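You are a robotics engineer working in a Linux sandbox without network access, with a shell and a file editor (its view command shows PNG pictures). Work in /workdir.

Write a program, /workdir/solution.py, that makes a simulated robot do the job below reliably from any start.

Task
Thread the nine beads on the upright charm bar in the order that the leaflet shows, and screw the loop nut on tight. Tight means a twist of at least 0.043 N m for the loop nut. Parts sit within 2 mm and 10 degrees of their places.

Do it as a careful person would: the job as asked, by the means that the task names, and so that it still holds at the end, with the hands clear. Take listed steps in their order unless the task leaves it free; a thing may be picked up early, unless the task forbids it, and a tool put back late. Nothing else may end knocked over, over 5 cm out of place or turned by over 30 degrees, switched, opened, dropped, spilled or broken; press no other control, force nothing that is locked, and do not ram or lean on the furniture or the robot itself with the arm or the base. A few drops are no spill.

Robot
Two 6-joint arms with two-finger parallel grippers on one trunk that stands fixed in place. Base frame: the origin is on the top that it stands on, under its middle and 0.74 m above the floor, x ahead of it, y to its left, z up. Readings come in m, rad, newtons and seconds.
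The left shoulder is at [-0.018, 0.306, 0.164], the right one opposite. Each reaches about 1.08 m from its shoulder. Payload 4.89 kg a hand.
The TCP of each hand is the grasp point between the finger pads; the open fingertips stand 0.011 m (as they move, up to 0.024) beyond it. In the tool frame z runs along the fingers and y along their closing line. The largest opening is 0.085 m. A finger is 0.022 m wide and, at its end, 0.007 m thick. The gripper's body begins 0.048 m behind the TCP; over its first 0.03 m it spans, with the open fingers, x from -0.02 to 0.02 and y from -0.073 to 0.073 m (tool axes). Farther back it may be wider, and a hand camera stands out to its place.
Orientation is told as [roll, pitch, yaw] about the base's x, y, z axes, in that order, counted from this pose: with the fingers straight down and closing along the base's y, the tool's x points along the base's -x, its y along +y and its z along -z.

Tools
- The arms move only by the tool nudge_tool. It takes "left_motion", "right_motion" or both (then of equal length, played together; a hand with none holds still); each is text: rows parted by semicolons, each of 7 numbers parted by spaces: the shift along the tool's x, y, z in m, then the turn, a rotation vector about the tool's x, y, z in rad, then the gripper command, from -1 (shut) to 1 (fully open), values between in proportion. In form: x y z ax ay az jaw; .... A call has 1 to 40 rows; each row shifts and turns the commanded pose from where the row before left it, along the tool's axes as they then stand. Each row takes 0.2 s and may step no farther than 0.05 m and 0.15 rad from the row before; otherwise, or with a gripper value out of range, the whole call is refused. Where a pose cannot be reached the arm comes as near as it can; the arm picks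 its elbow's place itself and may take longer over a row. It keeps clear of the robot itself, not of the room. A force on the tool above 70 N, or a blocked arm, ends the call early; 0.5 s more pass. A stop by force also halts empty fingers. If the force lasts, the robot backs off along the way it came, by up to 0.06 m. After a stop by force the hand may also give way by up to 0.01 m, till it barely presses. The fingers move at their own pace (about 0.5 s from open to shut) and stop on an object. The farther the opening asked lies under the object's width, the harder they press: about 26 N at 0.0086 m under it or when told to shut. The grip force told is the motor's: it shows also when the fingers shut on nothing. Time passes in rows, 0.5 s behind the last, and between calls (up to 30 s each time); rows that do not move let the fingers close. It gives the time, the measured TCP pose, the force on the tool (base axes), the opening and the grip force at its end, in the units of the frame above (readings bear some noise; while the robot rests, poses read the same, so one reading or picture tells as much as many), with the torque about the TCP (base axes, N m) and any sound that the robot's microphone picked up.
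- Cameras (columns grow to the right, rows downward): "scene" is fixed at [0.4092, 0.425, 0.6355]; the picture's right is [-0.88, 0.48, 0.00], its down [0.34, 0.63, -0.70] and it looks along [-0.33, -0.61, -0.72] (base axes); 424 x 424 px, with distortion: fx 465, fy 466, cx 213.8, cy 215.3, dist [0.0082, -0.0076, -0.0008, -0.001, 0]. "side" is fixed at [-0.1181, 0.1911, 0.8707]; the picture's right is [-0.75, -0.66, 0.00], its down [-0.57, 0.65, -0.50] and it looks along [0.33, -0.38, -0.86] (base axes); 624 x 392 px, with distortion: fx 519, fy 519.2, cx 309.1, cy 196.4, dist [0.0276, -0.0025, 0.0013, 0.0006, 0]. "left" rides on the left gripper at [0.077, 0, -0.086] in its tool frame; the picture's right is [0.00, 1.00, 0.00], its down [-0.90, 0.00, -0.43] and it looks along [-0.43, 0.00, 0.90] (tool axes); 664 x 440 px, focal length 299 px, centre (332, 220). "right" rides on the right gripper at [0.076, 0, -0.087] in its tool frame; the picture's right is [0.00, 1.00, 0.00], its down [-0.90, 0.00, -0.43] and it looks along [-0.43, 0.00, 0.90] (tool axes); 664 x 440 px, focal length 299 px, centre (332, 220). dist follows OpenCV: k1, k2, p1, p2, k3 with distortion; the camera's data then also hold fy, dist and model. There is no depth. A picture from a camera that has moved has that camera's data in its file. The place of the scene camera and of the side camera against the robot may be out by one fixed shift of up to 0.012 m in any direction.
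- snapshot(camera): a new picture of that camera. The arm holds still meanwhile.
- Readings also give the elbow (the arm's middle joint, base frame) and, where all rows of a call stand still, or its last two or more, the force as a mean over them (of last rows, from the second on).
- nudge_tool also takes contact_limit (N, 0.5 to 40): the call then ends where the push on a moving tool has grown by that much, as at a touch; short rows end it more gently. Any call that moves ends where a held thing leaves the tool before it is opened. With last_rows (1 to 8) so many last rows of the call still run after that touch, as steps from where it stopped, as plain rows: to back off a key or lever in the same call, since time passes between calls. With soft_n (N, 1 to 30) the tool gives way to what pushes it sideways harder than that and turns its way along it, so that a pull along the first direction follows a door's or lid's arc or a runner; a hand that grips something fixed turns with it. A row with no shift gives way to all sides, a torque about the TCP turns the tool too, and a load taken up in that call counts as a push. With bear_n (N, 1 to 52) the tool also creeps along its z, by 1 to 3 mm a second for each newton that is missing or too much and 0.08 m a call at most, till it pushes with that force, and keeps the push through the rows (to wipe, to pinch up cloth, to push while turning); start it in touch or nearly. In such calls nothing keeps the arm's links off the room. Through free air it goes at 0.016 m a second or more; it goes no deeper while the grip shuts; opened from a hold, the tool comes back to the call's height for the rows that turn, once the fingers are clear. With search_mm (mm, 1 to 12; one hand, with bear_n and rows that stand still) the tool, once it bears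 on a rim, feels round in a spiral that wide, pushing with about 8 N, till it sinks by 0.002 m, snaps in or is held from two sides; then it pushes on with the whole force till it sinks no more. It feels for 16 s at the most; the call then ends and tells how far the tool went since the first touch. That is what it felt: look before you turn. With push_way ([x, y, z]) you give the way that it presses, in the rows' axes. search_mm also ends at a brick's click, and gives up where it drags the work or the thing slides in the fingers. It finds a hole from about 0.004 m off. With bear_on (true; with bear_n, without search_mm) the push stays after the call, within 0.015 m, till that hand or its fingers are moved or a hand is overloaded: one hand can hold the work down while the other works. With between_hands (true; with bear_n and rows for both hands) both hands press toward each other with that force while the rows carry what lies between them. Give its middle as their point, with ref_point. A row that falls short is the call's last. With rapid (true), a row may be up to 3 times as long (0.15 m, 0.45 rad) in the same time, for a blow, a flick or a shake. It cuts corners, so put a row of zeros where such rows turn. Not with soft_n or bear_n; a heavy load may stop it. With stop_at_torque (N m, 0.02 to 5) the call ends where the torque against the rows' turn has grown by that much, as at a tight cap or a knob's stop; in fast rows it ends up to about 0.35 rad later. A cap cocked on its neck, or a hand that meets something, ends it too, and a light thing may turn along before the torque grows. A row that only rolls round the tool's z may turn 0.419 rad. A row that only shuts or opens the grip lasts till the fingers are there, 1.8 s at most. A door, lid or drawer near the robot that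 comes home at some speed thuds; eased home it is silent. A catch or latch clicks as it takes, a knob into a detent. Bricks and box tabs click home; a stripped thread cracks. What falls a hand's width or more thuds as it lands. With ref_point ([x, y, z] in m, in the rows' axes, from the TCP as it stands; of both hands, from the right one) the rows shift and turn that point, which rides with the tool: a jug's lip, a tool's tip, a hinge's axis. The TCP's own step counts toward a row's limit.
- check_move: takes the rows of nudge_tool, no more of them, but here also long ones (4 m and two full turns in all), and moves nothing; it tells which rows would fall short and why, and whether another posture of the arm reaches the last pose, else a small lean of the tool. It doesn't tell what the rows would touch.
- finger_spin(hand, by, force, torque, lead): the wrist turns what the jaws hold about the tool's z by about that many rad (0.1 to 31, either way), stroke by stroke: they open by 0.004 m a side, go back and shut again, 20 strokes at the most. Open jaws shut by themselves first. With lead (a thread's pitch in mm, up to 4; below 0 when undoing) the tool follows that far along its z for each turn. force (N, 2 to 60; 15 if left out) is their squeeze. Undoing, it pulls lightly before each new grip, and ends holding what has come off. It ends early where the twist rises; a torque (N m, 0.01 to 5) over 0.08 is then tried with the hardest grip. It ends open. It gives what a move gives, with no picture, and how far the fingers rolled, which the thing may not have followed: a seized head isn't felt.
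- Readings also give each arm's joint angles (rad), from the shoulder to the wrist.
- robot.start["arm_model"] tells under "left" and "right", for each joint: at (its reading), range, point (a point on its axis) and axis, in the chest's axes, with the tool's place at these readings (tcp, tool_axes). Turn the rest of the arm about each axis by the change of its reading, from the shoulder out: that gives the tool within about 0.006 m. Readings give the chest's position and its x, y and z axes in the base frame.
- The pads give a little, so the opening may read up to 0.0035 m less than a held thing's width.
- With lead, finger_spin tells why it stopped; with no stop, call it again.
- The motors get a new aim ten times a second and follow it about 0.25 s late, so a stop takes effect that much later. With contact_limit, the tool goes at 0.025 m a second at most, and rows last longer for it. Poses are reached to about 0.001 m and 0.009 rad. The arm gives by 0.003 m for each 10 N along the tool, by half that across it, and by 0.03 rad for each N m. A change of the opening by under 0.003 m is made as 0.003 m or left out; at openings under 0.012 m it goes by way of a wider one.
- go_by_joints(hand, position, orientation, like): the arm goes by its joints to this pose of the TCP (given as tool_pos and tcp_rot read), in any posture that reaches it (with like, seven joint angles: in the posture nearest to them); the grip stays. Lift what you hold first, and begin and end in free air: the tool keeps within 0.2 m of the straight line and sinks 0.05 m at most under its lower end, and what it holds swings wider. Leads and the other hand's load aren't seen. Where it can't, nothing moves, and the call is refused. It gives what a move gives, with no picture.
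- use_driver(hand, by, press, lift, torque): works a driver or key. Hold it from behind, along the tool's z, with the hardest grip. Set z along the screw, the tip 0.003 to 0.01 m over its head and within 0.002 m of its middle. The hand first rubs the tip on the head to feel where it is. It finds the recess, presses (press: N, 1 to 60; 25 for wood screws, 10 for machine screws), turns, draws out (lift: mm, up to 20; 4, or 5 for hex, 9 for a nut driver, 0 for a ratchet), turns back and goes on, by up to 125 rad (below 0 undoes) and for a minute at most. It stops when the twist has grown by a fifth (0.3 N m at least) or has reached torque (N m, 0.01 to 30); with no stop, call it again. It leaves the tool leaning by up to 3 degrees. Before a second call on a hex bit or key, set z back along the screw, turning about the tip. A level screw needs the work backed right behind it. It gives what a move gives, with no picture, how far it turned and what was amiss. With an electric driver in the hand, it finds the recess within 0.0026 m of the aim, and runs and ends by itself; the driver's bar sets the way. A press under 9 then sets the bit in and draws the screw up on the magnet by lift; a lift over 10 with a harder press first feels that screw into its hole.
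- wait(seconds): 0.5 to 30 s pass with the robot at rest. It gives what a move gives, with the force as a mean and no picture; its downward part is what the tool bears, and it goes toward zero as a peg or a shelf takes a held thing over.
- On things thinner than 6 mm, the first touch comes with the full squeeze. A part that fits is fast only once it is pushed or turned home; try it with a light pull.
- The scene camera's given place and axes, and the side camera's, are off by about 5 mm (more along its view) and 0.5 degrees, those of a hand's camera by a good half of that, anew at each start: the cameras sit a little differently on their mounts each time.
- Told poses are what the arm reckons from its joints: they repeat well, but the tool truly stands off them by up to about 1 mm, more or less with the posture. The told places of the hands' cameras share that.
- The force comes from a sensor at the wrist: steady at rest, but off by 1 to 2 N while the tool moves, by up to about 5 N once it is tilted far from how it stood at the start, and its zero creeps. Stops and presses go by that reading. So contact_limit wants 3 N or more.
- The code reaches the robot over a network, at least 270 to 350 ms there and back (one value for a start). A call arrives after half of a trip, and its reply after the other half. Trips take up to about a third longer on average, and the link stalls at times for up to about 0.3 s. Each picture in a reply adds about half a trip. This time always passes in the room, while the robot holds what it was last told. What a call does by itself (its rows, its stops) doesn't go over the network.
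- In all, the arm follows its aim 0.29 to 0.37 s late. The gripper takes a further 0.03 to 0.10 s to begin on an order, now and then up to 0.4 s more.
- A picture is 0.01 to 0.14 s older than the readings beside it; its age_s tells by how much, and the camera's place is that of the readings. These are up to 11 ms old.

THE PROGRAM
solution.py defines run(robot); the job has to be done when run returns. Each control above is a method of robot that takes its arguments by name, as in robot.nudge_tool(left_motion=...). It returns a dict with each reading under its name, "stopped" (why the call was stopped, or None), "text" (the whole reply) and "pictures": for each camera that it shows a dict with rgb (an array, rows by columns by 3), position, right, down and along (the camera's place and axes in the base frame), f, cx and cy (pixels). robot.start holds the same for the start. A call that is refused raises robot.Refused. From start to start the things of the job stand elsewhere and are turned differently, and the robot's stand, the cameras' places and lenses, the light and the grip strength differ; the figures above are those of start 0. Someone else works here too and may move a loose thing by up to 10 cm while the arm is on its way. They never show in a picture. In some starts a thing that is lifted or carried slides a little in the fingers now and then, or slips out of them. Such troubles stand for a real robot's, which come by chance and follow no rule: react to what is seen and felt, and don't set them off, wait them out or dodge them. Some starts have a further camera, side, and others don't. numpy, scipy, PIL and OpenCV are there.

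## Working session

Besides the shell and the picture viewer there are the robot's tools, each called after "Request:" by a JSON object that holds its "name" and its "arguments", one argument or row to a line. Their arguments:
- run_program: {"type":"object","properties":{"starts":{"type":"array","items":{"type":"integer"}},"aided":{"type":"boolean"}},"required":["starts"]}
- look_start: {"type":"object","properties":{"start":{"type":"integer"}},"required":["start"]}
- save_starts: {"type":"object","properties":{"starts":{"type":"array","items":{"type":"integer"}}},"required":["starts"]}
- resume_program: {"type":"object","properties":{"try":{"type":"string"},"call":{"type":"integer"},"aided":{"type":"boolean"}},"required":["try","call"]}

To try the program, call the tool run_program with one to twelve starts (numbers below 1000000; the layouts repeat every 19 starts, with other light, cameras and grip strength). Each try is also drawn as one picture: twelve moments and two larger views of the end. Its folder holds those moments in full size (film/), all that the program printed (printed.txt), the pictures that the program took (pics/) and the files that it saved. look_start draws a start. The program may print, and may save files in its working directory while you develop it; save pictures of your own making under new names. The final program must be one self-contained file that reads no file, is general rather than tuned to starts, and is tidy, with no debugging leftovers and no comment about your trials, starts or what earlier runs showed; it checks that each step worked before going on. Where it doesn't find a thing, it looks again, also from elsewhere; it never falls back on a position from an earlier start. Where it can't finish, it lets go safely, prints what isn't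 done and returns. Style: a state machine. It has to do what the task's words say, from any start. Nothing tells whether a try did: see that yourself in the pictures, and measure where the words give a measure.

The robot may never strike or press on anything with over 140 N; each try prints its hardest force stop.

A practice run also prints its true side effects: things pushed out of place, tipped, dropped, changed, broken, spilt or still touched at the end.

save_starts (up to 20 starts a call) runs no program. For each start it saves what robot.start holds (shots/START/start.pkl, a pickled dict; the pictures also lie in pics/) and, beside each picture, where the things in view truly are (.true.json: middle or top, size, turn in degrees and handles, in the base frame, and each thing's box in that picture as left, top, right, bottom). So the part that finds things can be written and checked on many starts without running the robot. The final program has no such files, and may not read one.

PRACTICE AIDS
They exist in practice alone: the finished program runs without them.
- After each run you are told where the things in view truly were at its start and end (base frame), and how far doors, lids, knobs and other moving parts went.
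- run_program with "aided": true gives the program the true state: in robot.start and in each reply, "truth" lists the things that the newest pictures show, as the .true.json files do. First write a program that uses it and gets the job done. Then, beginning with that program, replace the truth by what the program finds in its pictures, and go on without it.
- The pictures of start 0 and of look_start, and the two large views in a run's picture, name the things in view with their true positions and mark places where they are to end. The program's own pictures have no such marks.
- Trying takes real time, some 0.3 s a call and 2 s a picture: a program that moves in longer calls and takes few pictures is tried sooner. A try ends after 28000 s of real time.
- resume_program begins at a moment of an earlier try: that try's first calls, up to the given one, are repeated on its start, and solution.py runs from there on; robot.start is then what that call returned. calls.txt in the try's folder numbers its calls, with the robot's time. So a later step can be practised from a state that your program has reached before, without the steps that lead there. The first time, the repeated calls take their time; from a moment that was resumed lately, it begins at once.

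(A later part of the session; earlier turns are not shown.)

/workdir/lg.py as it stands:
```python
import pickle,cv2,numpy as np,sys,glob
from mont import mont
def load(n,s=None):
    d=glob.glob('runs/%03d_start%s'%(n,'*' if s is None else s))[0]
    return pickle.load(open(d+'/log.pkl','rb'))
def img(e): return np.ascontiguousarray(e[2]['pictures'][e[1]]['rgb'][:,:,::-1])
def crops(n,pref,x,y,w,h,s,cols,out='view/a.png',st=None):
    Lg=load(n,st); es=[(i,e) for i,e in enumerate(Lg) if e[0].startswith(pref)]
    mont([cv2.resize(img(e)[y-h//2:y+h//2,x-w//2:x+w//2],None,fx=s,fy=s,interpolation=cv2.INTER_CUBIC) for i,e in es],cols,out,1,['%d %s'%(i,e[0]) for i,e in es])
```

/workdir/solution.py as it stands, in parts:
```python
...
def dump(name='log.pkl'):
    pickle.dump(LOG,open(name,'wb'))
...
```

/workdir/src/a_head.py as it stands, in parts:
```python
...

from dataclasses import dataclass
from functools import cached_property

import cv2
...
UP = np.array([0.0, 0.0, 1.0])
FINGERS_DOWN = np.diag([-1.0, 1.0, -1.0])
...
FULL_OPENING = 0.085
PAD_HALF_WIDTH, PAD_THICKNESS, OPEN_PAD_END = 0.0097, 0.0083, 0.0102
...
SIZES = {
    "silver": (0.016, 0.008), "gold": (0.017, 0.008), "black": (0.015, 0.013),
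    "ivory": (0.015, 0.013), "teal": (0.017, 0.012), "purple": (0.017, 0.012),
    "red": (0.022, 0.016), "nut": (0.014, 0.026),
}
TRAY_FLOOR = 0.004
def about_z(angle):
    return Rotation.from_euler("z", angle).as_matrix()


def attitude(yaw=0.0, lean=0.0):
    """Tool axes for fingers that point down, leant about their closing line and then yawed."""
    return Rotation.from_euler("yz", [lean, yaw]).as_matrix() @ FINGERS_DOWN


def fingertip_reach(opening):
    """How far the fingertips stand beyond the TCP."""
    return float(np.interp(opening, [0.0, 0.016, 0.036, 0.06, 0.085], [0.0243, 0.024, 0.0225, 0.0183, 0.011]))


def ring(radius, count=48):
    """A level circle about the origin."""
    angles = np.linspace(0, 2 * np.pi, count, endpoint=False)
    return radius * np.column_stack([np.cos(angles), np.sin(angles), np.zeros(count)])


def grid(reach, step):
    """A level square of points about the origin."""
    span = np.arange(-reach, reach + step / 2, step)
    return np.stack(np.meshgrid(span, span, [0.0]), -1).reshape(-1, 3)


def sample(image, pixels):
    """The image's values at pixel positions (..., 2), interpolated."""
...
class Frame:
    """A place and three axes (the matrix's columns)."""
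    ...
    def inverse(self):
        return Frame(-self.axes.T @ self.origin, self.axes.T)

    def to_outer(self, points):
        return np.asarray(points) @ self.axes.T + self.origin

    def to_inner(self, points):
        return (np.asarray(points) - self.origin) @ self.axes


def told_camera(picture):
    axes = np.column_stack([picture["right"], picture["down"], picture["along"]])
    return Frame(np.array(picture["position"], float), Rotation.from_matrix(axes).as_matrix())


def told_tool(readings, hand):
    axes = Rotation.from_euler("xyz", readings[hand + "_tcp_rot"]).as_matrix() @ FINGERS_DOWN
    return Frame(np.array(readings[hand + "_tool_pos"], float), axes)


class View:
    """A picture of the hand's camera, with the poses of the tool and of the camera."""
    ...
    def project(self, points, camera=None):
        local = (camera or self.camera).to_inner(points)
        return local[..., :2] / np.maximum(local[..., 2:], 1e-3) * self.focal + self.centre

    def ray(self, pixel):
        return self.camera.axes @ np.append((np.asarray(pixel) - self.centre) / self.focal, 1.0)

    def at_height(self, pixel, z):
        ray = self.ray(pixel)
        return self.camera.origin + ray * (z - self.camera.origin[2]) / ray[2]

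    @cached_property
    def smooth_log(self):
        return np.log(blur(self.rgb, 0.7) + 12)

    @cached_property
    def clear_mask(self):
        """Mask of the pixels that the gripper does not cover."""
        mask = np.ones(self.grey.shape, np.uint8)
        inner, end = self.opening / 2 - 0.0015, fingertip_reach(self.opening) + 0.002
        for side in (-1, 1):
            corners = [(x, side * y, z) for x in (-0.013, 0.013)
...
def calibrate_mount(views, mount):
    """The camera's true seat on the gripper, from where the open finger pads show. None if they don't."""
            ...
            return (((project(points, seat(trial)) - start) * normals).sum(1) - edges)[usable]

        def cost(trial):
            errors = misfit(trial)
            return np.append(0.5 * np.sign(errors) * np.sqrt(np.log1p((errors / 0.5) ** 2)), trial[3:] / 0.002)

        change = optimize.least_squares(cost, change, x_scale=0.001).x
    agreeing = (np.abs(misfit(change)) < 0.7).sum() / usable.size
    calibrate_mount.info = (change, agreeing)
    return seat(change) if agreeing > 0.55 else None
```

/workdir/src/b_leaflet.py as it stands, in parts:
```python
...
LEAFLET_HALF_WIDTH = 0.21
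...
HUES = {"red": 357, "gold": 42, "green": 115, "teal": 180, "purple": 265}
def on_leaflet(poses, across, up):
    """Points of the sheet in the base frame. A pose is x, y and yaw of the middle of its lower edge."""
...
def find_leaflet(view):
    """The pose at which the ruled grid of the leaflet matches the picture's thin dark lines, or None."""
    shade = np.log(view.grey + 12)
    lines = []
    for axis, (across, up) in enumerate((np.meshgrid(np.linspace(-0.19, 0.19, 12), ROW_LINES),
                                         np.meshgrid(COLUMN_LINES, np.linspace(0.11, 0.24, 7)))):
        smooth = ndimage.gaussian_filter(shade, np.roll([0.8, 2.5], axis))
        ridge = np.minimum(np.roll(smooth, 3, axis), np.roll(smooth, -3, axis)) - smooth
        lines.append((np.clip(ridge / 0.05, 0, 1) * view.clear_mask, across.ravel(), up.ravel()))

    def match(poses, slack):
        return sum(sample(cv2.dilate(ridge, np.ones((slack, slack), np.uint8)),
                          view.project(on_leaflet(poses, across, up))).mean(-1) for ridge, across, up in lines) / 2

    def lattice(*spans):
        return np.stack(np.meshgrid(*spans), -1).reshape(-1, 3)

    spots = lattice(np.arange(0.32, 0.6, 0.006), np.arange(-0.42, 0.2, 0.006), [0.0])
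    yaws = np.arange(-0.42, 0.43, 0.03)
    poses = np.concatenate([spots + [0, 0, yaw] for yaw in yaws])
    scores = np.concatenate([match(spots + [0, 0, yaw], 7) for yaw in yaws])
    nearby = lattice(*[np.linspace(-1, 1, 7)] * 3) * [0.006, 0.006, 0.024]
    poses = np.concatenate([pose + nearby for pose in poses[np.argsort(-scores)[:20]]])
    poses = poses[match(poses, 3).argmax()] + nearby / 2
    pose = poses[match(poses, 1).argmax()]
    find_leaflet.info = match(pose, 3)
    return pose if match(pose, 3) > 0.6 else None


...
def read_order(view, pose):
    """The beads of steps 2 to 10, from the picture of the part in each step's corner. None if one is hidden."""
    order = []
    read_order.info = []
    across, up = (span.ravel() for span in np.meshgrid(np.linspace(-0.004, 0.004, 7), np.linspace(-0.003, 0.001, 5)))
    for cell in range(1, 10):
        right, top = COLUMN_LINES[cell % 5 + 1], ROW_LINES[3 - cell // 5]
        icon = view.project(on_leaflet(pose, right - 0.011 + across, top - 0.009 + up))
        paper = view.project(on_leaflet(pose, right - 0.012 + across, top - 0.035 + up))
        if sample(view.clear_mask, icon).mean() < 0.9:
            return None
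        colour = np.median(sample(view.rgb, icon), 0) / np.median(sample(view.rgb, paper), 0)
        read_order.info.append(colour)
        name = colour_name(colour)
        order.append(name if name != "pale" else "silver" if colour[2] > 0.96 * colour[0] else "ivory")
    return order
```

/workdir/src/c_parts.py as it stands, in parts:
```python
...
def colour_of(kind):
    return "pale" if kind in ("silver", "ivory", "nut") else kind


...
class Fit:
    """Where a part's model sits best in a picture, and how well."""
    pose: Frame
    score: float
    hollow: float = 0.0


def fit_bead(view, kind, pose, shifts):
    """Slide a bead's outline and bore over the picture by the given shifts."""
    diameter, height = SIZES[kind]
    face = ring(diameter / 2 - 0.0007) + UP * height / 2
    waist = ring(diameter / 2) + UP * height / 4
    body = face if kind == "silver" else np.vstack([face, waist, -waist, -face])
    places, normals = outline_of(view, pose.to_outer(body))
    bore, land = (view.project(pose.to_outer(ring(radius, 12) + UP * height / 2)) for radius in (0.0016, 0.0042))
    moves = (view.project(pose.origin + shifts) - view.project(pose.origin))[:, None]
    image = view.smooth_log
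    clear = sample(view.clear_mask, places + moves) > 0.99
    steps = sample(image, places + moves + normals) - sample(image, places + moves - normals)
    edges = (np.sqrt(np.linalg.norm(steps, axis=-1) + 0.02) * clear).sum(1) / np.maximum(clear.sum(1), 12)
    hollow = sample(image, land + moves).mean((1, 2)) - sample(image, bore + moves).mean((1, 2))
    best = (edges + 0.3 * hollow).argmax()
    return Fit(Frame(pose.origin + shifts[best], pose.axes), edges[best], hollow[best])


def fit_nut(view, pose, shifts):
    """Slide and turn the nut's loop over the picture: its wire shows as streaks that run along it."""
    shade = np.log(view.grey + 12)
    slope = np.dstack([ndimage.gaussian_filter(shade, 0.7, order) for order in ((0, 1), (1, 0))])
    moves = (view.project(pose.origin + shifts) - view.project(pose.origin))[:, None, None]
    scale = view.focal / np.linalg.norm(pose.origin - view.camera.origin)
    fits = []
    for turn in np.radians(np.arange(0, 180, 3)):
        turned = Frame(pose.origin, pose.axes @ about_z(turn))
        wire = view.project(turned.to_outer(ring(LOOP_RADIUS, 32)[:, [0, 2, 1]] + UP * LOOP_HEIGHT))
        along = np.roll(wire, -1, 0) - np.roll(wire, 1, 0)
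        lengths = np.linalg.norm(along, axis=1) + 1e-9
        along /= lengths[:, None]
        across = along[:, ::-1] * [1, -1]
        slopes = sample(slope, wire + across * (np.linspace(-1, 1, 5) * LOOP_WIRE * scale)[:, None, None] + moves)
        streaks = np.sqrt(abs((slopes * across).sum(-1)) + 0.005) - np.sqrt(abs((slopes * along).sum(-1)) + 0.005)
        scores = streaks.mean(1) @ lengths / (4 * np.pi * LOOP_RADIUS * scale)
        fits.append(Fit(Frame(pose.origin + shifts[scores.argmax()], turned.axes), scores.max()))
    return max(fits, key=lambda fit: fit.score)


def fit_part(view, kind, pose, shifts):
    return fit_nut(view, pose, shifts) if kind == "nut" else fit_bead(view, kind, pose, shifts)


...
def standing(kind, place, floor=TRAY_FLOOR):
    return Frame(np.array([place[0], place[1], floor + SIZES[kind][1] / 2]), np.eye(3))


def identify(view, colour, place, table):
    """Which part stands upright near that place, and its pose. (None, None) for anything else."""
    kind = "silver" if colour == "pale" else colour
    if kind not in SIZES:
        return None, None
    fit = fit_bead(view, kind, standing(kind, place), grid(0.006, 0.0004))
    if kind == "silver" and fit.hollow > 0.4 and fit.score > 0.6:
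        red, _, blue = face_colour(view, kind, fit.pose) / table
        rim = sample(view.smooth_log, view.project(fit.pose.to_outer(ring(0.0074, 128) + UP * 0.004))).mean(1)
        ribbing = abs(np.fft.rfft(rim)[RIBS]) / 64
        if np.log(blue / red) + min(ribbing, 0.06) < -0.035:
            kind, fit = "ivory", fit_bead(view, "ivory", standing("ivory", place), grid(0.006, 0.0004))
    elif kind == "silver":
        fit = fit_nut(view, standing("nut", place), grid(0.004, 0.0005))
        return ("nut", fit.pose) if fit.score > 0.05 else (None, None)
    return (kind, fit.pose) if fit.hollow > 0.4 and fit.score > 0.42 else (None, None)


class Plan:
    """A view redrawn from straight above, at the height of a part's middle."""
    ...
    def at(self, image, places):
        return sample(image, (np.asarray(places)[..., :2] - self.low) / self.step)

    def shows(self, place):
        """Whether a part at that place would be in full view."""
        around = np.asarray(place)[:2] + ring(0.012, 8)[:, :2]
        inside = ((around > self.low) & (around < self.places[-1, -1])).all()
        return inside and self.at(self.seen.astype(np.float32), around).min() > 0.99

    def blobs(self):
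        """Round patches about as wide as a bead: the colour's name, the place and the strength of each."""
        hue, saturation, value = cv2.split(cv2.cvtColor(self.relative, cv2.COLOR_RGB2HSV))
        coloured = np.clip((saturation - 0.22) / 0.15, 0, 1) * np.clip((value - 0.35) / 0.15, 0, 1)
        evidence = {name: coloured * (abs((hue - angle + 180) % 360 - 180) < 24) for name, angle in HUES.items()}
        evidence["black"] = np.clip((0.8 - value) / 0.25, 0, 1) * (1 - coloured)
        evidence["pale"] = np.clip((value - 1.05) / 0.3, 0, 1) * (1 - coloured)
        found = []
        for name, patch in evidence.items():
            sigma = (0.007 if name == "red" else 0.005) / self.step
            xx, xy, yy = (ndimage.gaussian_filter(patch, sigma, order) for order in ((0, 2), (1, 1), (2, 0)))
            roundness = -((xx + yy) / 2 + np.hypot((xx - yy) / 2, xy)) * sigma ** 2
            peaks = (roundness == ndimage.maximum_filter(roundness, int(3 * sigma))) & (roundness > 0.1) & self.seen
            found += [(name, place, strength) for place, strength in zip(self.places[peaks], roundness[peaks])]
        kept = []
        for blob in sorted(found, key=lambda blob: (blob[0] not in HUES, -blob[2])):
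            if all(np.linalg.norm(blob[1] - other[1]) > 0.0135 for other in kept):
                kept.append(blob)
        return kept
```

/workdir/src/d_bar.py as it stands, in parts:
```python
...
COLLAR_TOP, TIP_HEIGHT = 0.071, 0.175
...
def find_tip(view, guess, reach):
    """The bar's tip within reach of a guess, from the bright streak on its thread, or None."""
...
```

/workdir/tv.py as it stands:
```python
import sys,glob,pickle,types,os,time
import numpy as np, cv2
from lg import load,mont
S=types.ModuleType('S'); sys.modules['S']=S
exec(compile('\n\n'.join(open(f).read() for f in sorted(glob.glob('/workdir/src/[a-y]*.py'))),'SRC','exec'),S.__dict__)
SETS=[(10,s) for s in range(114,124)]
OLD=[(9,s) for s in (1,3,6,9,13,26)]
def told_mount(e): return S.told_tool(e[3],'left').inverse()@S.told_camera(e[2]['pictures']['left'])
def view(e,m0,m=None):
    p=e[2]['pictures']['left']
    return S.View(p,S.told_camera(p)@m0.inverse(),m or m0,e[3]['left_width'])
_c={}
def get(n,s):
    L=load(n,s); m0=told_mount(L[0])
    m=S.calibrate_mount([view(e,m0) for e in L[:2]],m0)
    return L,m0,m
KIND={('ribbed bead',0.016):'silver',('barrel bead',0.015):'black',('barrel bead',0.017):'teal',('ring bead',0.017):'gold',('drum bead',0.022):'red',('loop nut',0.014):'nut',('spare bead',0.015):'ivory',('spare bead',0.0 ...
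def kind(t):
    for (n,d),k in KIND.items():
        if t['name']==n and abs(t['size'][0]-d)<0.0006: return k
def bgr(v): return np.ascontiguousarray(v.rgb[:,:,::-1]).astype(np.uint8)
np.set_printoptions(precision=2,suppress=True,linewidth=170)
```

View /workdir/view/a.png

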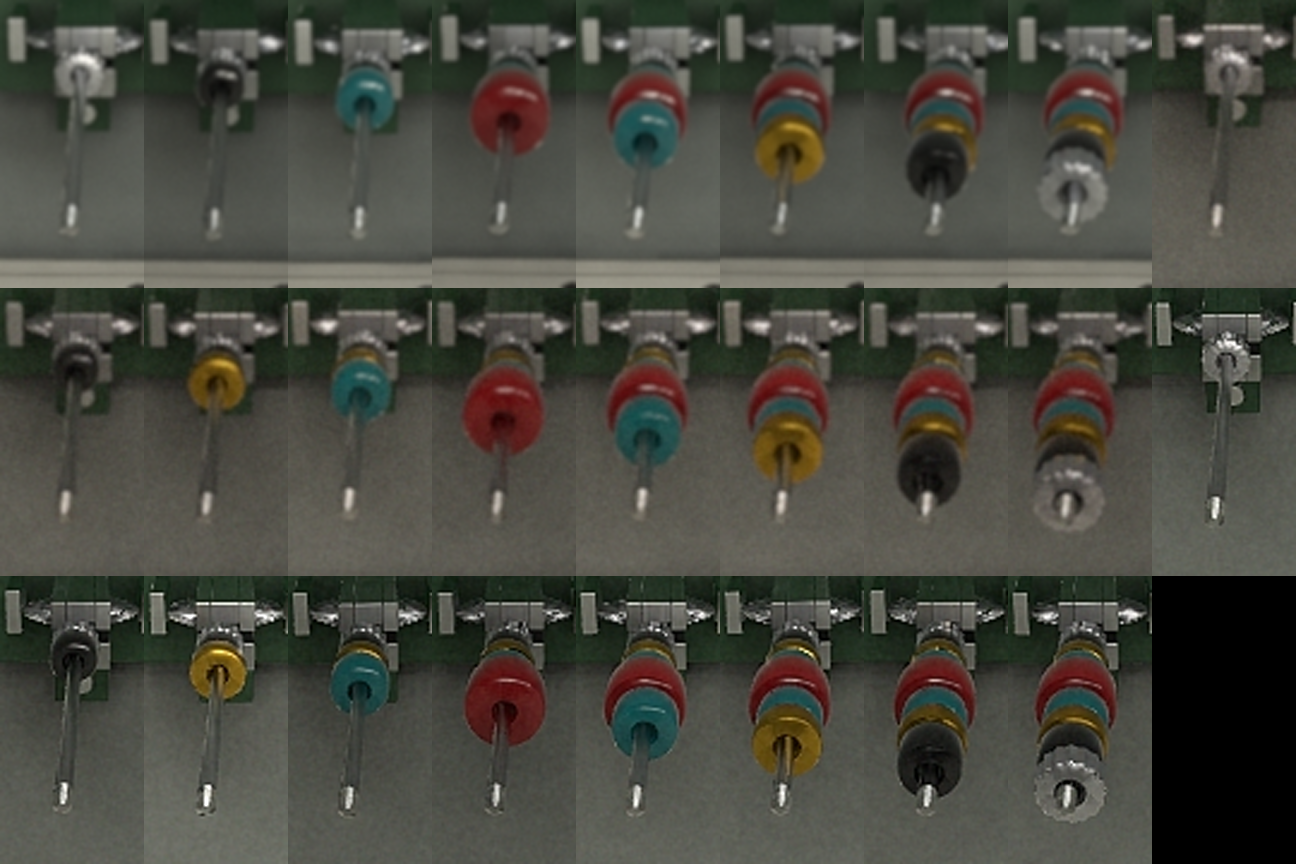

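```bash
cd /workdir && python3 - <<'E'
import re
p='src/a_head.py'; s=open(p).read()
s=s.replace("from dataclasses import dataclass\n","from dataclasses import dataclass\nfrom enum import Enum, auto\n")
s=s.replace("    calibrate_mount.info = (change, agreeing)\n","")
s=s.replace('''def attitude(yaw=0.0, lean=0.0):
    """Tool axes for fingers that point down, leant about their closing line and then yawed."""
    return Rotation.from_euler("yz", [lean, yaw]).as_matrix() @ FINGERS_DOWN


''','')
s=s.replace('''    def to_outer(self, points):''','''    def raised(self, lift):
        return Frame(self.origin + lift * UP, self.axes)

    def to_outer(self, points):''')
open(p,'w').write(s)
p='src/b_leaflet.py'; s=open(p).read()
s=s.replace("    find_leaflet.info = match(pose, 3)\n","").replace("    read_order.info = []\n","").replace("        read_order.info.append(colour)\n","")
open(p,'w').write(s)
p='src/c_parts.py'; s=open(p).read()
s=s.replace('''    """Where a part's model sits best in a picture, and how well."""
    pose: Frame
    score: float
''','''    """Where a part's model sits best in a picture. A score under one means that it isn't there."""
    pose: Frame
    score: float
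''')
s=s.replace("edges[best], hollow[best])","edges[best] / 0.42, hollow[best])").replace("turned.axes), scores.max()))","turned.axes), scores.max() / 0.05))")
s=s.replace("fit.score > 0.6:","fit.score > 1.43:").replace("fit.score > 0.05 else","fit.score > 1 else").replace("fit.score > 0.42 else","fit.score > 1 else")
s=s.replace('''    def blobs(self):
        """Round patches about as wide as a bead: the colour's name, the place and the strength of each."""''','''    @cached_property
    def blobs(self):
        """Round patches about as wide as a bead: the colour's name and the place of each."""''')
s=s.replace('''        for blob in sorted(found, key=lambda blob: (blob[0] not in HUES, -blob[2])):
            if all(np.linalg.norm(blob[1] - other[1]) > 0.0135 for other in kept):
                kept.append(blob)
        return kept''','''        for name, place, _ in sorted(found, key=lambda blob: (blob[0] not in HUES, -blob[2])):
            if all(np.linalg.norm(place - other) > 0.0135 for _, other in kept):
                kept.append((name, place))
        return kept

    def ground_at(self, place):
        """What a thing at that place stands on: the bluish "tray", the "table" or its like, or something "dark"."""
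        _, green, blue = self.at(self.ground, place) / self.commonest
        return "dark" if green < 0.65 else "tray" if blue > 1.015 * green else "table"

    def crowding(self, place, yaw, opening):
        """How much is in the way of fingers that come down round that place: other parts, or a tray's rim."""
        turn = about_z(yaw)[:2, :2]
        others = [(other - place) @ turn for _, other in self.blobs if np.linalg.norm(other - place) > 0.012]
        gaps = [np.linalg.norm(np.maximum(abs(other) - (0.011, opening / 2 + 0.012), 0)) - 0.009 for other in others]
        pads = [(x, side * (opening / 2 + y)) for side in (-1, 1)
                for x in np.linspace(-0.012, 0.012, 9) for y in np.linspace(-0.001, 0.011, 6)]
        clutter = np.clip((self.at(self.clutter, place + pads @ turn.T) - 0.08) / 0.15, 0, 1).mean()
        return 2 * (1 - min(gaps + [0.008]) / 0.008) + 3 * clutter''')
open(p,'w').write(s)
p='src/d_bar.py'; s=open(p).read()
s+='''

def stack_change(before, after, kind, top):
    """How much the picture has changed where a bead's upper face should be, with its middle at top."""
    face = top + np.vstack([ring(share * SIZES[kind][0]) for share in (0.27, 0.35)])
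    old, new = (sample(view.smooth_log, view.project(face)) for view in (before, after))
    return np.median(np.linalg.norm(new - old, axis=1))


def stack_rise(before, after, tip):
    """How far the beads on the bar have risen from one picture to the next."""
    heights = np.arange(COLLAR_TOP + 0.02, TIP_HEIGHT - 0.025, 0.001)
    toward = (before.camera.origin - tip) * [1, 1, 0]
    flank = 0.008 * toward / np.linalg.norm(toward) @ np.array([about_z(turn) for turn in (-0.5, 0.0, 0.5)])
    points = (tip * [1, 1, 0] + flank[:, None] + heights[:, None] * UP).reshape(-1, 3)
    old = sample(before.smooth_log, before.project(points))
    return min(np.arange(-0.002, 0.007, 0.00025),
               key=lambda rise: abs(sample(after.smooth_log, after.project(points + rise * UP)) - old).mean())
'''
open(p,'w').write(s)
E
cat > src/e_hand.py <<'E'
# --------------------------------------------------------------------------- moving a hand

ROW_SHIFT, ROW_TURN, ROWS_PER_CALL = 0.04, 0.14, 40
LOWEST_YAW = -2.5
TRAVEL_HEIGHT = 0.225  # of the TCP: the fingertips and what they hold pass over the bar
GRIPPER_BOXES = np.array([  # opposite corners in the tool frame: pads, linkages, body, plug, camera, wrist
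    [(-0.012, -0.032, -0.012), (0.012, 0.032, 0.024)],
    [(-0.02, -0.068, -0.08), (0.02, 0.068, -0.012)],
    [(-0.04, -0.04, -0.16), (0.04, 0.04, -0.048)],
    [(-0.062, -0.02, -0.16), (0.0, 0.02, -0.07)],
    [(0.0, -0.03, -0.13), (0.105, 0.03, -0.07)],
    [(-0.055, -0.055, -0.3), (0.055, 0.055, -0.16)],
])


class Interrupted(Exception):
    """A move through free air did not get there."""


def tool_pose(place, yaw=0.0, lean=0.0, roll=0.0):
    """The tool with its fingers down, leant about their closing line and then yawed."""
    return Frame(np.array(place, float), Rotation.from_euler("xyz", [roll, lean, yaw]).as_matrix() @ FINGERS_DOWN)


def angles_of(pose):
    """Yaw, lean and roll of a tool pose, with the yaw counted as the wrist turns."""
    roll, lean, yaw = Rotation.from_matrix(pose.axes @ FINGERS_DOWN).as_euler("xyz")
    return np.array([(yaw - LOWEST_YAW) % (2 * np.pi) + LOWEST_YAW, lean, roll])


def overhead(pose):
    return pose.raised(max(TRAVEL_HEIGHT - pose.origin[2], 0.0))


def path(poses, step=ROW_SHIFT):
    """The poses along the way through the given ones, a row apart."""
    way = [poses[0]]
    for leg in zip(poses, poses[1:]):
        first, last = (np.append(pose.origin, angles_of(pose)) for pose in leg)
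        rows = int(max(np.linalg.norm((last - first)[:3]) / step, np.linalg.norm((last - first)[3:]) / ROW_TURN)) + 1
        way += [tool_pose(values[:3], *values[3:]) for values in np.linspace(first, last, rows + 1)[1:]]
    return way


def clearance(poses, points):
    """The least distance between the gripper, at any of these poses, and the points."""
    local = np.array([pose.to_inner(points) for pose in poses])[:, :, None]
    outside = np.maximum(np.maximum(GRIPPER_BOXES[:, 0] - local, local - GRIPPER_BOXES[:, 1]), 0)
    return np.linalg.norm(outside, axis=-1).min()


class Hand:
    """One arm with its gripper and camera, moved by poses in the base frame."""

    def __init__(self, robot, side):
        self.robot, self.side = robot, side
        self.readings = robot.start
        self.opening = FULL_OPENING
        self.mount = self.told_mount = self.tool.inverse() @ told_camera(robot.start["pictures"][side])

    @property
    def tool(self):
        return told_tool(self.readings, self.side)

    @property
    def width(self):
        return self.readings[self.side + "_width"]

    def holds(self, kind):
        return self.opening < SIZES[kind][0] and -0.004 < self.width - SIZES[kind][0] < 0.002

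    def motions(self, poses, step=ROW_SHIFT):
        """The arguments of the calls that take the tool through these poses."""
        way = path([self.tool, *poses], step)
        jaw = 2 * self.opening / FULL_OPENING - 1
        rows = []
        for here, there in zip(way, way[1:]):
            change = here.inverse() @ there
            values = (*change.origin, *Rotation.from_matrix(change.axes).as_rotvec(), jaw)
            rows.append(" ".join(f"{value:.6f}" for value in values))
        return [{self.side + "_motion": "; ".join(rows[first:first + ROWS_PER_CALL])}
                for first in range(0, len(rows), ROWS_PER_CALL)]

    def move(self, *poses, step=ROW_SHIFT):
        for motion in self.motions(poses, step):
            self.readings = self.robot.nudge_tool(**motion)
            if self.readings["stopped"]:
                raise Interrupted(self.readings["stopped"])
        if np.linalg.norm(self.tool.origin - poses[-1].origin) > 0.01:
            raise Interrupted("the arm fell short of its aim")

    def travel(self, pose):
        """Go there by way of the height at which nothing stands in the way."""
        self.move(overhead(self.tool), overhead(pose), pose)

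    def settle(self, pose):
        """Go there, and take out the error that a move leaves."""
        for _ in range(3):
            self.move(pose)
            if np.linalg.norm((self.tool.origin - pose.origin)[:2]) < 0.0003:
                return

    def feel(self, pose, force=3.0, step=0.002):
        """Go there gently. True if a touch ended the move."""
        for motion in self.motions([pose], step):
            self.readings = self.robot.nudge_tool(**motion, contact_limit=force)
            if self.readings["stopped"]:
                return True
        return False

    def can_reach(self, pose):
        motion = self.motions([overhead(self.tool), overhead(pose), pose])[0]
        return "short" not in self.robot.check_move(**motion)["text"]

    def set_opening(self, opening):
        self.opening = opening
        self.move(self.tool)

    def spin(self, **how):
        """Turn what the fingers hold, stroke by stroke. Gives how far they rolled and why they stopped."""
        self.readings = self.robot.finger_spin(hand=self.side, **how)
        self.opening = self.width
        return abs(self.readings.get("fingers rolled", 0.0)), self.readings["stopped"] or ""

    def look(self):
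        picture = self.robot.snapshot(camera=self.side)["pictures"][self.side]
        return View(picture, told_camera(picture) @ self.told_mount.inverse(), self.mount, self.width)
E
cat > src/f_job.py <<'E'
# --------------------------------------------------------------------------- the job

BENCH = (0.04, -0.42), (0.48, 0.3)  # the part of the top that is searched
SURVEY_POSES = [tool_pose((0.31, y, 0.30), lean=0.3) for y in (-0.08, 0.03, -0.19)]
GRIPS = [(yaw, lean) for lean in (0.0, -0.15, 0.15, -0.3, 0.3) for yaw in np.arange(-7, 6) * np.pi / 12]
CLOSE_LOOK = 0.043  # how far the fingertips stay above the tray for a close look
FINGER_PLAY, SQUEEZE = 0.013, 0.01
DEEPEST_ON_BAR = 0.065  # any deeper, and the bar's tip would meet the gripper's palm
AIM_OFFSETS = np.vstack([np.zeros((2, 3)), ring(0.002, 4), ring(0.0035, 8)])
THREAD_PITCH_MM, NUT_TORQUE, LEAST_NUT_TURN = 0.7, 0.06, 6 * np.pi
SETBACKS_PER_STEP = 20


class State(Enum):
    PARK = auto()
    CALIBRATE = auto()
    READ_LEAFLET = auto()
    FIND_BAR = auto()
    SURVEY = auto()
    APPROACH = auto()
    GRASP = auto()
    PUT_DOWN = auto()
    AIM = auto()
    THREAD_BEAD = auto()
    CHECK_BEAD = auto()
    START_NUT = auto()
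    TIGHTEN = auto()
    CHECK_NUT = auto()
    RECOVER = auto()
    GIVE_UP = auto()
    DONE = auto()


def box(reach_x, reach_y, top, step=0.012):
    """Points all through an upright box that stands on the origin."""
    spans = [np.linspace(low, high, int((high - low) / step) + 2)
             for low, high in ((-reach_x, reach_x), (-reach_y, reach_y), (0.0, top))]
    return np.stack(np.meshgrid(*spans), -1).reshape(-1, 3)


def near(place, other, distance):
    return np.linalg.norm(np.asarray(place)[:2] - np.asarray(other)[:2]) < distance


class Job:
    """The state machine. Each state is the method of its name, and returns the state to go to."""

    def __init__(self, robot):
        self.robot = robot
        self.hand = Hand(robot, "left")
        self.setbacks = 0

        self.first_views = []
        self.leaflet = self.vice = self.tip = self.table = None
        self.bodies = []  # point clouds of the bar, the vice and the leaflet
        self.scenery = []  # patches that lay off the bead trays from the start
        self.seen_close = []  # place and kind of what has been looked at closely
        self.vacated = []  # places from which a part was taken with the fingers straight down

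        self.to_do = []
        self.stack_top = COLLAR_TOP
        self.stack_view = None  # the bar as it looked before the present bead

        self.searches = self.misses = 0
        self.plan = self.place = self.grip = None
        self.grips_used = []
        self.held = None  # the part's pose in the tool frame
        self.taken_at = None

    def run(self):
        state = State.PARK
        while state is not State.DONE:
            try:
                state = getattr(self, state.name.lower())()
            except (Interrupted, self.robot.Refused) as trouble:
                if state is State.GIVE_UP:
                    break
                state = self.setback(str(trouble), State.RECOVER if self.stack_view else state)

    def setback(self, reason, then):
        print(f"Setback: {reason}.")
        self.setbacks += 1
        return then if self.setbacks <= SETBACKS_PER_STEP else State.GIVE_UP

    @property
    def wanted(self):
        return self.to_do[0]

    # ----------------------------------------------------------------------- getting to know the bench

    def park(self):
        """Swing the right arm round to the back, out of the left arm's way."""
        right = Hand(self.robot, "right")
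        right.readings = self.hand.readings
        pivot = np.array(self.robot.start["arm_model"]["right"]["point"][0][:2])
        x, y = right.tool.origin[:2] - pivot
        bearing, yaw = np.arctan2(y, x), angles_of(right.tool)[0]
        arc = zip(np.linspace(bearing, -2.3, 8), np.linspace(np.hypot(x, y), 0.5, 8))
        right.move(*[tool_pose((*(pivot + about_z(angle)[:2, 0] * radius), 0.42), yaw + angle - bearing)
                     for angle, radius in arc])
        self.hand.readings = right.readings
        self.hand.move(*[tool_pose((*pose.origin[:2], 0.38)) for pose in (self.hand.tool, SURVEY_POSES[0])])
        return State.CALIBRATE

    def calibrate(self):
        """Look the bench over, and learn from the open fingers in these pictures how the camera sits."""
        self.first_views = []
        for pose in SURVEY_POSES:
            self.hand.travel(pose.raised(0.005 * self.setbacks))
            self.first_views.append(self.hand.look())
        mount = calibrate_mount(self.first_views, self.hand.told_mount)
        if mount is None:
            return self.setback("the fingers don't show clearly", State.CALIBRATE)
        self.hand.mount = mount
        for view in self.first_views:
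            view.camera = view.tool @ mount
        return State.READ_LEAFLET

    def read_leaflet(self):
        """Read the order of the beads until two pictures agree on it."""
        orders = []
        for aside, height in ((0.0, 0.34), (0.0, 0.32), (0.06, 0.35), (-0.06, 0.35), (0.0, 0.3)):
            if self.leaflet is None:
                self.hand.travel(tool_pose((0.32, 2 * aside - 0.13, height), lean=-0.7))
            else:
                x, y, yaw = self.leaflet
                self.hand.travel(tool_pose(about_z(yaw) @ (-0.085, aside, height) + (x, y, 0), yaw, lean=-0.77))
            view = self.hand.look()
            pose = find_leaflet(view)
            if pose is not None:
                self.leaflet = pose
                order = read_order(view, pose)
                if order and order in orders:
                    print("The leaflet shows:", ", ".join(order))
                    self.to_do = order + ["nut"]
                    return State.FIND_BAR
                orders.append(order)
        self.leaflet = None
        return self.setback("the leaflet can't be read", State.READ_LEAFLET)

    def find_bar(self):
        plans = [Plan(view, *BENCH) for view in self.first_views]
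        self.vice = next(filter(None, map(find_vice, plans)), None)
        if self.vice is None:
            return self.setback("no vice in view", State.CALIBRATE)
        self.tip = self.vice.origin
        for reach in (0.012, 0.004):
            view = self.look_at_bar()
            self.tip = find_tip(view, self.tip, reach)
            if self.tip is None:
                return self.setback("the bar's tip doesn't show", State.CALIBRATE)
        across, up = np.meshgrid(np.linspace(-1, 1, 30) * LEAFLET_HALF_WIDTH, np.linspace(-0.005, 0.3, 20))
        self.bodies = [box(0.011, 0.011, TIP_HEIGHT) + self.tip * [1, 1, 0],
                       self.vice.to_outer(np.vstack([box(0.05, 0.038, 0.03), box(0.015, 0.032, 0.056)])),
                       on_leaflet(self.leaflet, across.ravel(), up.ravel())]
        self.table = plans[0].commonest
        self.scenery = [(colour, place) for plan in (Plan(view, *BENCH, self.bodies) for view in self.first_views)
                        for colour, place in plan.blobs if plan.ground_at(place) != "tray"]
        self.stack_view, self.setbacks = view, 0
        return State.SURVEY

    def look_at_bar(self):
        self.hand.travel(tool_pose((*self.tip[:2], TRAVEL_HEIGHT)))
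        return self.hand.look()

    # ----------------------------------------------------------------------- fetching a part

    def doubt(self, colour, place):
        """How much speaks against that patch being the wanted part."""
        kinds = [kind for spot, kind in self.seen_close if near(spot, place, 0.008)]
        scenery = any(name == colour and near(spot, place, 0.012) for name, spot in self.scenery)
        return sum(kind != self.wanted for kind in kinds) - 0.5 * (self.wanted in kinds) + scenery

    def survey(self):
        """Choose the likeliest patch. Each round of fruitless looks lets more doubtful ones in."""
        rounds, viewpoint = divmod(self.searches, len(SURVEY_POSES))
        self.held, self.hand.opening = None, FULL_OPENING
        self.hand.travel(SURVEY_POSES[viewpoint])
        self.plan = Plan(self.hand.look(), *BENCH, self.bodies)
        options = [(self.doubt(colour, place) + 0.25 * (self.plan.ground_at(place) != "tray"), tuple(place))
                   for colour, place in self.plan.blobs
                   if colour == colour_of(self.wanted) and self.plan.ground_at(place) != "dark"]
        if not options or min(options)[0] >= rounds + 1:
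            self.searches += 1
            return self.setback(f"no {self.wanted} part in view", State.SURVEY)
        self.place, self.grip, self.grips_used = np.array(min(options)[1]), None, []
        return State.APPROACH

    def touching_down(self, grip):
        """The tool with its open fingers round the wanted part and their tips on the tray."""
        yaw, lean = grip
        middle = standing(self.wanted, self.place).origin
        reach = fingertip_reach(SIZES[self.wanted][0] + FINGER_PLAY)
        height = TRAY_FLOOR + reach * np.cos(lean) + PAD_HALF_WIDTH * abs(np.sin(lean))
        along = tool_pose(middle, yaw, lean).axes[:, 2]
        return tool_pose(middle + along * (height - middle[2]) / along[2], yaw, lean)

    def choose_grip(self):
        """The yaw and lean that leave the fingers most room, among those that are clear and in reach."""
        def cost(grip):
            habit = -0.5 if grip == self.grip else 0.5 * self.grips_used.count(grip)
            crowding = self.plan.crowding(self.place, grip[0], SIZES[self.wanted][0] + FINGER_PLAY)
            return crowding + 0.2 * abs(grip[0]) + 6 * abs(grip[1]) + habit

        for grip in sorted(GRIPS, key=cost):
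            pose = self.touching_down(grip)
            clear = clearance(path([overhead(pose), pose], 0.02), np.vstack(self.bodies)) > 0.006
            if clear and (grip == self.grip or self.hand.can_reach(pose)):
                return grip
        return None

    def approach(self):
        """Hover over the patch and make sure of what it is."""
        grip = self.choose_grip()
        if grip is None:
            self.seen_close.append((self.place, None))
            return self.setback(f"no way to get at the {self.wanted} part", State.SURVEY)
        self.grip = grip
        self.grips_used.append(grip)
        self.hand.opening = SIZES[self.wanted][0] + FINGER_PLAY
        pose = self.touching_down(grip).raised(CLOSE_LOOK)
        if self.plan.ground_at(self.place) == "tray":
            self.hand.travel(pose)
        else:
            self.hand.travel(overhead(pose))
            if self.hand.feel(pose, force=6.0, step=0.005):
                self.seen_close.append((self.place, None))
                return self.setback("something tall stands there", State.SURVEY)

        view = self.hand.look()
        self.plan = Plan(view, self.place - 0.08, self.place + 0.08, self.bodies)
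        patches = [(colour, place) for colour, place in self.plan.blobs if near(place, self.place, 0.012)]
        if not patches:
            self.seen_close.append((self.place, None))
            return self.setback(f"the {self.wanted} part isn't where it was seen", State.SURVEY)
        kind, pose = identify(view, *patches[0], self.table)
        self.seen_close.append((self.place, kind))
        if kind != self.wanted:
            return self.setback(f"that is {kind or 'nothing of the kit'}, not {self.wanted}", State.SURVEY)
        self.place = pose.origin[:2]
        if self.choose_grip() != grip:
            return self.setback("the fingers need more room", State.APPROACH)
        return State.GRASP

    def grasp(self):
        """Feel for the floor beside the part, centre the fingers on it and shut them."""
        hand, kind = self.hand, self.wanted
        down = self.touching_down(self.grip)
        hand.settle(down.raised(0.03))
        hand.feel(down.raised(-0.008))
        floor = TRAY_FLOOR + hand.tool.origin[2] - down.origin[2]
        if floor > TRAY_FLOOR + 0.0025:
            self.grip = None
            return self.setback("the fingers came down on something", State.APPROACH)
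        down = down.raised(floor - TRAY_FLOOR + (0.004 if kind == "nut" else 0.0018))
        hand.move(down)

        fit = fit_part(hand.look(), kind, standing(kind, self.place, floor), grid(0.004, 0.0004))
        if fit.score < 1:
            return self.setback(f"the {kind} part isn't between the fingers", State.SURVEY)
        hand.settle(Frame(down.origin + np.append(fit.pose.origin[:2] - self.place, 0.0), down.axes))
        hand.set_opening(SIZES[kind][0] - SQUEEZE)
        if not hand.holds(kind):
            hand.set_opening(SIZES[kind][0] + FINGER_PLAY)
            hand.move(overhead(hand.tool))
            return self.setback(f"the fingers didn't close on the {kind} part", State.SURVEY)

        self.taken_at = hand.tool
        self.held = hand.tool.inverse() @ Frame(fit.pose.origin, about_z(self.grip[0]))
        self.held.origin[1] = 0.0
        self.seen_close = [(spot, seen) for spot, seen in self.seen_close if not near(spot, self.place, 0.012)]
        self.misses = 0
        if self.grip[1] == 0:
            self.vacated.append(self.place)
        elif kind == "nut":
            return State.PUT_DOWN
        return State.AIM

    def carrying(self, place, bottom, yaw=0.0):
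        """The tool pose that holds the part upright over that place, with its underside at that height."""
        middle = np.array([place[0], place[1], bottom + SIZES[self.wanted][1] / 2])
        return Frame(middle, about_z(yaw)) @ self.held.inverse()

    def set_down(self, pose):
        self.hand.travel(pose.raised(0.012))
        self.hand.feel(pose.raised(-0.008))
        self.hand.set_opening(SIZES[self.wanted][0] + FINGER_PLAY)
        self.held = None
        self.hand.move(overhead(self.hand.tool))

    def put_down(self):
        """Stand the nut where it can be taken with the fingers straight down, as turning it needs."""
        self.hand.travel(SURVEY_POSES[0])
        plan = Plan(self.hand.look(), *BENCH, self.bodies)
        for place in self.vacated:
            pose = self.carrying(place, TRAY_FLOOR)
            free = plan.shows(place) and not any(near(place, other, 0.035) for _, other in plan.blobs)
            if free and clearance(path([overhead(pose), pose], 0.02), np.vstack(self.bodies)) > 0.006:
                if self.hand.can_reach(pose):
                    self.set_down(pose)
                    self.seen_close.append((place, self.wanted))
                    return State.SURVEY
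        self.set_down(self.taken_at)
        return self.setback("no free place for the nut", State.SURVEY)

    # ----------------------------------------------------------------------- at the bar

    def aim(self):
        """From over the bar, see where its tip is and how the part sits in the fingers."""
        view = self.look_at_bar()
        if not self.hand.holds(self.wanted):
            return self.setback(f"the {self.wanted} part has slipped out", State.RECOVER)
        tip = find_tip(view, self.tip, 0.004)
        if tip is not None:
            self.tip = tip
        shifts = grid(0.004, 0.0002) * [1, 0.2, 0] @ view.tool.axes.T
        fit = fit_part(view, self.wanted, view.tool @ self.held, shifts[::5])
        if fit.score > 1:
            self.held = view.tool.inverse() @ fit.pose
        return State.START_NUT if self.wanted == "nut" else State.THREAD_BEAD

    def missed(self, reason):
        self.misses += 1
        return self.setback(reason, State.AIM)

    def thread_bead(self):
        hand, kind = self.hand, self.wanted
        aim = self.tip + AIM_OFFSETS[self.misses % len(AIM_OFFSETS)]
        hand.settle(self.carrying(aim, TIP_HEIGHT + 0.006))
        entered = self.carrying(aim, TIP_HEIGHT - 0.007)
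        if hand.feel(entered) and hand.tool.origin[2] > entered.origin[2] + 0.003:
            return self.missed("the bead came down on the bar's tip")
        deepest = TIP_HEIGHT - DEEPEST_ON_BAR + 0.02 * abs(self.grip[1])
        hand.feel(self.carrying(aim, max(deepest, self.stack_top - 0.003)), force=4.0, step=0.005)
        hand.move(hand.tool.raised(0.0005))
        hand.set_opening(SIZES[kind][0] + 0.018)
        return State.CHECK_BEAD

    def check_bead(self):
        kind, self.held = self.wanted, None
        view = self.look_at_bar()
        top = self.stack_top + SIZES[kind][1]
        if stack_change(self.stack_view, view, kind, np.append(self.tip[:2], top)) < 0.2:
            return self.setback(f"the {kind} bead isn't on the bar", State.SURVEY)
        print(f"The {self.to_do.pop(0)} bead is on the bar.")
        self.stack_top, self.stack_view = top, view
        self.setbacks = self.searches = 0
        return State.SURVEY

    def loop_yaw(self):
        """The loop is to stand like the pendant in the vice. Of the two such yaws, the one that suits the wrist."""
        pendant = np.arctan2(self.vice.axes[1, 1], self.vice.axes[0, 1])
        return min((pendant, pendant - np.pi), key=lambda yaw: abs(angles_of(self.carrying(self.tip, 0, yaw))[0]))

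    def start_nut(self):
        """Set the nut on the thread, and try with a light pull whether it has caught."""
        hand, yaw = self.hand, self.loop_yaw()
        aim = self.tip + AIM_OFFSETS[self.misses % len(AIM_OFFSETS)]
        hand.settle(self.carrying(aim, TIP_HEIGHT + 0.006, yaw))
        if not hand.feel(self.carrying(aim, TIP_HEIGHT - 0.005, yaw)):
            return self.missed("the nut met nothing")
        seated, before = hand.tool, hand.look()
        hand.move(seated.raised(0.004), step=0.002)
        if stack_rise(before, hand.look(), self.tip) < 0.0015:
            return self.missed("the nut hasn't caught the thread")
        hand.feel(seated.raised(-0.002))
        return State.TIGHTEN

    def tighten(self):
        turned = 0.0
        for _ in range(8):
            rolled, stopped = self.hand.spin(by=31, force=20, torque=NUT_TORQUE, lead=THREAD_PITCH_MM)
            turned += rolled
            if "torque" in stopped and turned > LEAST_NUT_TURN:
                return State.CHECK_NUT
        print("The nut doesn't come tight.")
        return State.GIVE_UP

    def check_nut(self):
        self.held = None
        self.hand.set_opening(SIZES["nut"][0] + 0.02)
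        self.hand.move(overhead(self.hand.tool).raised(0.01))
        fit = fit_nut(self.hand.look(), standing("nut", self.tip, self.stack_top + 0.001), grid(0.004, 0.0005))
        if fit.score < 1:
            return self.setback("the nut isn't on the bar", State.SURVEY)
        askew = np.degrees(np.arcsin(abs(fit.pose.axes[:, 0] @ self.vice.axes[:, 0])))
        print(f"The nut is tight, with its loop {askew:.0f} degrees off the pendant.")
        self.to_do.pop(0)
        self.hand.move(self.hand.tool.raised(0.08))
        return State.DONE

    # ----------------------------------------------------------------------- when things go wrong

    def recover(self):
        """Rise clear, and go on from what the fingers still hold."""
        self.hand.move(overhead(self.hand.tool))
        if self.hand.holds(self.wanted) and self.held:
            return State.AIM
        return State.CHECK_BEAD if self.held and self.wanted != "nut" else State.SURVEY

    def give_up(self):
        print("Not done:", ", ".join(self.to_do) or "the whole job")
        if self.held and self.hand.holds(self.wanted):
            self.set_down(self.taken_at)
        self.hand.move(overhead(self.hand.tool).raised(0.08))
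        return State.DONE


def run(robot):
    Job(robot).run()
E
cat > dev/wrap.py <<'E'
# ---- development wrapper
import pickle as _pk, time as _tm, traceback as _tb
_LOG=[]; _run=run
_KIND={('ribbed bead',0.016):'silver',('barrel bead',0.015):'black',('barrel bead',0.017):'teal',('ring bead',0.017):'gold',('drum bead',0.022):'red',('loop nut',0.014):'nut',('spare bead',0.015):'ivory',('spare bead',0.017):'purple'}
class _Proxy:
    def __init__(s,r): s._r=r; s.start=r.start; s.Refused=r.Refused
    def __getattr__(s,n):
        def f(**k):
            r=getattr(s._r,n)(**k)
            q={a:b for a,b in r.items() if a!='pictures'}
            q['pictures']={c:{a:(b if a!='rgb' else cv2.imencode('.png',np.asarray(b))[1]) for a,b in p.items()} for c,p in (r.get('pictures') or {}).items()}
            _LOG.append(('call',n,k,q)); return r
        return f
def _plain(x):
    if isinstance(x,Frame): return ('F',x.origin.copy(),x.axes.copy())
    if isinstance(x,Fit): return ('Fit',_plain(x.pose),x.score,x.hollow)
    if isinstance(x,(View,Plan)): return type(x).__name__
    if isinstance(x,(tuple,list)): return [_plain(y) for y in x]
    if isinstance(x,np.ndarray): return x.copy() if x.size<20 else None
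    return x
def _spy(name):
    g=globals()[name]
    def f(*a):
        r=g(*a); _LOG.append(('fn',name,_plain(a),_plain(r))); return r
    globals()[name]=f
for _n in _SPY: _spy(_n)
def _state(name):
    g=getattr(Job,name)
    def f(s):
        _LOG.append(('state',name,s.hand.readings.get('clock'),{k:_plain(getattr(s,k,None)) for k in ('to_do','tip','place','grip','held','stack_top','leaflet','vice','table')}|{'mount':_plain(s.hand.mount),'told':_plain(s.hand.told_mount)}))
        return g(s)
    setattr(Job,name,f)
for _s in State:
    if _s is not State.DONE: _state(_s.name.lower())
_sb=Job.setback
def _setback(s,why,then):
    _LOG.append(('setback',why,s.hand.readings.get('clock'),None)); return _sb(s,why,then)
Job.setback=_setback
def run(robot):
    try: _run(_Proxy(robot))
    finally: _pk.dump(_LOG,open('log.pkl','wb'))
E
cat > build.sh <<'E'
#!/bin/bash
cd /workdir
python3 - "$1" <<'P'
import glob,sys
s='\n\n'.join(open(f).read().rstrip('\n')+'\n' for f in sorted(glob.glob('src/[a-y]*.py')))
if sys.argv[1]=='dev':
    s+="\n_SPY=%r\n"%open('dev/spy.txt').read().split()+open('dev/wrap.py').read()
open('solution.py','w').write(s); compile(s,'s','exec'); print(len(s.split('\n')),'lines')
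P
E
chmod +x build.sh; echo "calibrate_mount find_leaflet read_order find_vice find_tip identify fit_part stack_change stack_rise" > dev/spy.txt; ./build.sh dev; python3 -m pyflakes solution.py 2>&1 | head
cat > t11.py <<'E'
from tv import *
for n,s in OLD:
    L,m0,m=get(n,s); z=0.071; prev=[e for e in L if e[0]=='cal'][0]; a=[];b=[]
    tip=np.array([t for t in L[0][2]['truth'] if t['name']=='charm bar'][0]['centre']); 
    for e in L:
        if e[0].startswith('above') and 'nut' not in e[0]: ab=e
        if e[0].startswith('after'):
            k=e[0].split()[1]; v=view(e,m0,m); z+=S.SIZES[k][1]; tip=S.find_tip(v,tip,0.006); top=np.array([*tip[:2],z])
            a.append(S.stack_change(view(prev,m0,m),v,k,top)); b.append(S.stack_change(view(prev,m0,m),view(ab,m0,m),k,top)); prev=e
    print(s,np.array(a),np.array(b))
E
python3 t11.py
```

```text
1073 lines
python3.13: No module named pyflakes
1 [0.17 1.33 0.87 0.87 1.08 1.16 1.14 0.88] [0.09 0.11 0.21 0.25 0.18 0.13 0.09 0.1 ]
3 [0.21 1.19 1.04 1.05 1.01 1.29 1.24 1.34 0.35] [0.09 0.11 0.11 0.15 0.12 0.21 0.07 0.15 0.05]
6 [0.16 0.97 1.13 1.19 0.88 1.15 1.24 1.28 0.34] [0.07 0.06 0.11 0.12 0.08 0.09 0.12 0.12 0.08]
9 [0.22 1.24 1.1  1.   0.94 1.16 1.15 1.46 0.5 ] [0.12 0.17 0.15 0.12 0.05 0.09 0.11 0.07 0.05]
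13 [0.31 1.24 1.18 1.12 1.02 1.21 1.25 1.31 0.51] [0.09 0.15 0.11 0.29 0.1  0.12 0.11 0.12 0.07]
26 [0.29 1.08 1.3  0.89 0.88 1.18 1.22 1.23 0.62] [0.18 0.1  0.15 0.09 0.07 0.12 0.1  0.14 0.11]
```

```bash
cd /workdir && cat > t11.py <<'E'
from tv import *
def ch(before,after,kind,top,mode):
    sh={0:(0.27,0.35),1:(0.3,0.37,0.44),2:(0.3,0.37,0.44)}[mode]
    face = top + np.vstack([S.ring(share * S.SIZES[kind][0]) for share in sh])
    old, new = (S.sample(view.smooth_log, view.project(face)) for view in (before, after))
    d=np.linalg.norm(new - old, axis=1)
    return np.percentile(d,80) if mode<2 else d.mean()
R={m:([],[],[]) for m in range(3)}
for n,s in OLD:
    L,m0,m=get(n,s); z=0.071; prev=[e for e in L if e[0]=='cal'][0]
    tip=np.array([t for t in L[0][2]['truth'] if t['name']=='charm bar'][0]['centre']); 
    for e in L:
        if e[0].startswith('above') and 'nut' not in e[0]: ab=e
        if e[0].startswith('after'):
            k=e[0].split()[1]; v=view(e,m0,m); z+=S.SIZES[k][1]; tip=S.find_tip(v,tip,0.006); top=np.array([*tip[:2],z])
            for mo in R:
                R[mo][0].append(ch(view(prev,m0,m),v,k,top,mo)); R[mo][1].append(ch(view(prev,m0,m),view(ab,m0,m),k,top,mo))
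            prev=e
for mo in R: print(mo,np.sort(R[mo][0])[:12],np.sort(R[mo][1])[-8:])
E
python3 t11.py
```

```text
0 [0.34 0.34 0.37 0.39 0.48 0.68 1.23 1.27 1.32 1.33 1.33 1.34] [0.31 0.32 0.32 0.33 0.33 0.36 0.36 0.45]
1 [0.34 0.37 0.41 0.45 0.55 0.62 1.23 1.26 1.31 1.32 1.33 1.33] [0.29 0.3  0.3  0.31 0.31 0.32 0.37 0.42]
2 [0.23 0.24 0.28 0.32 0.39 0.42 0.77 0.78 0.82 0.84 0.85 0.86] [0.2  0.21 0.22 0.24 0.24 0.25 0.25 0.32]
```

```bash
cd /workdir && python3 - <<'E'
p='src/d_bar.py'; s=open(p).read()
s=s.replace("for share in (0.27, 0.35)])","for share in (0.3, 0.37, 0.44)])").replace("return np.median(np.linalg.norm(new - old, axis=1))","return np.percentile(np.linalg.norm(new - old, axis=1), 80)")
open(p,'w').write(s)
E
./build.sh dev
```

```text
1073 lines
```

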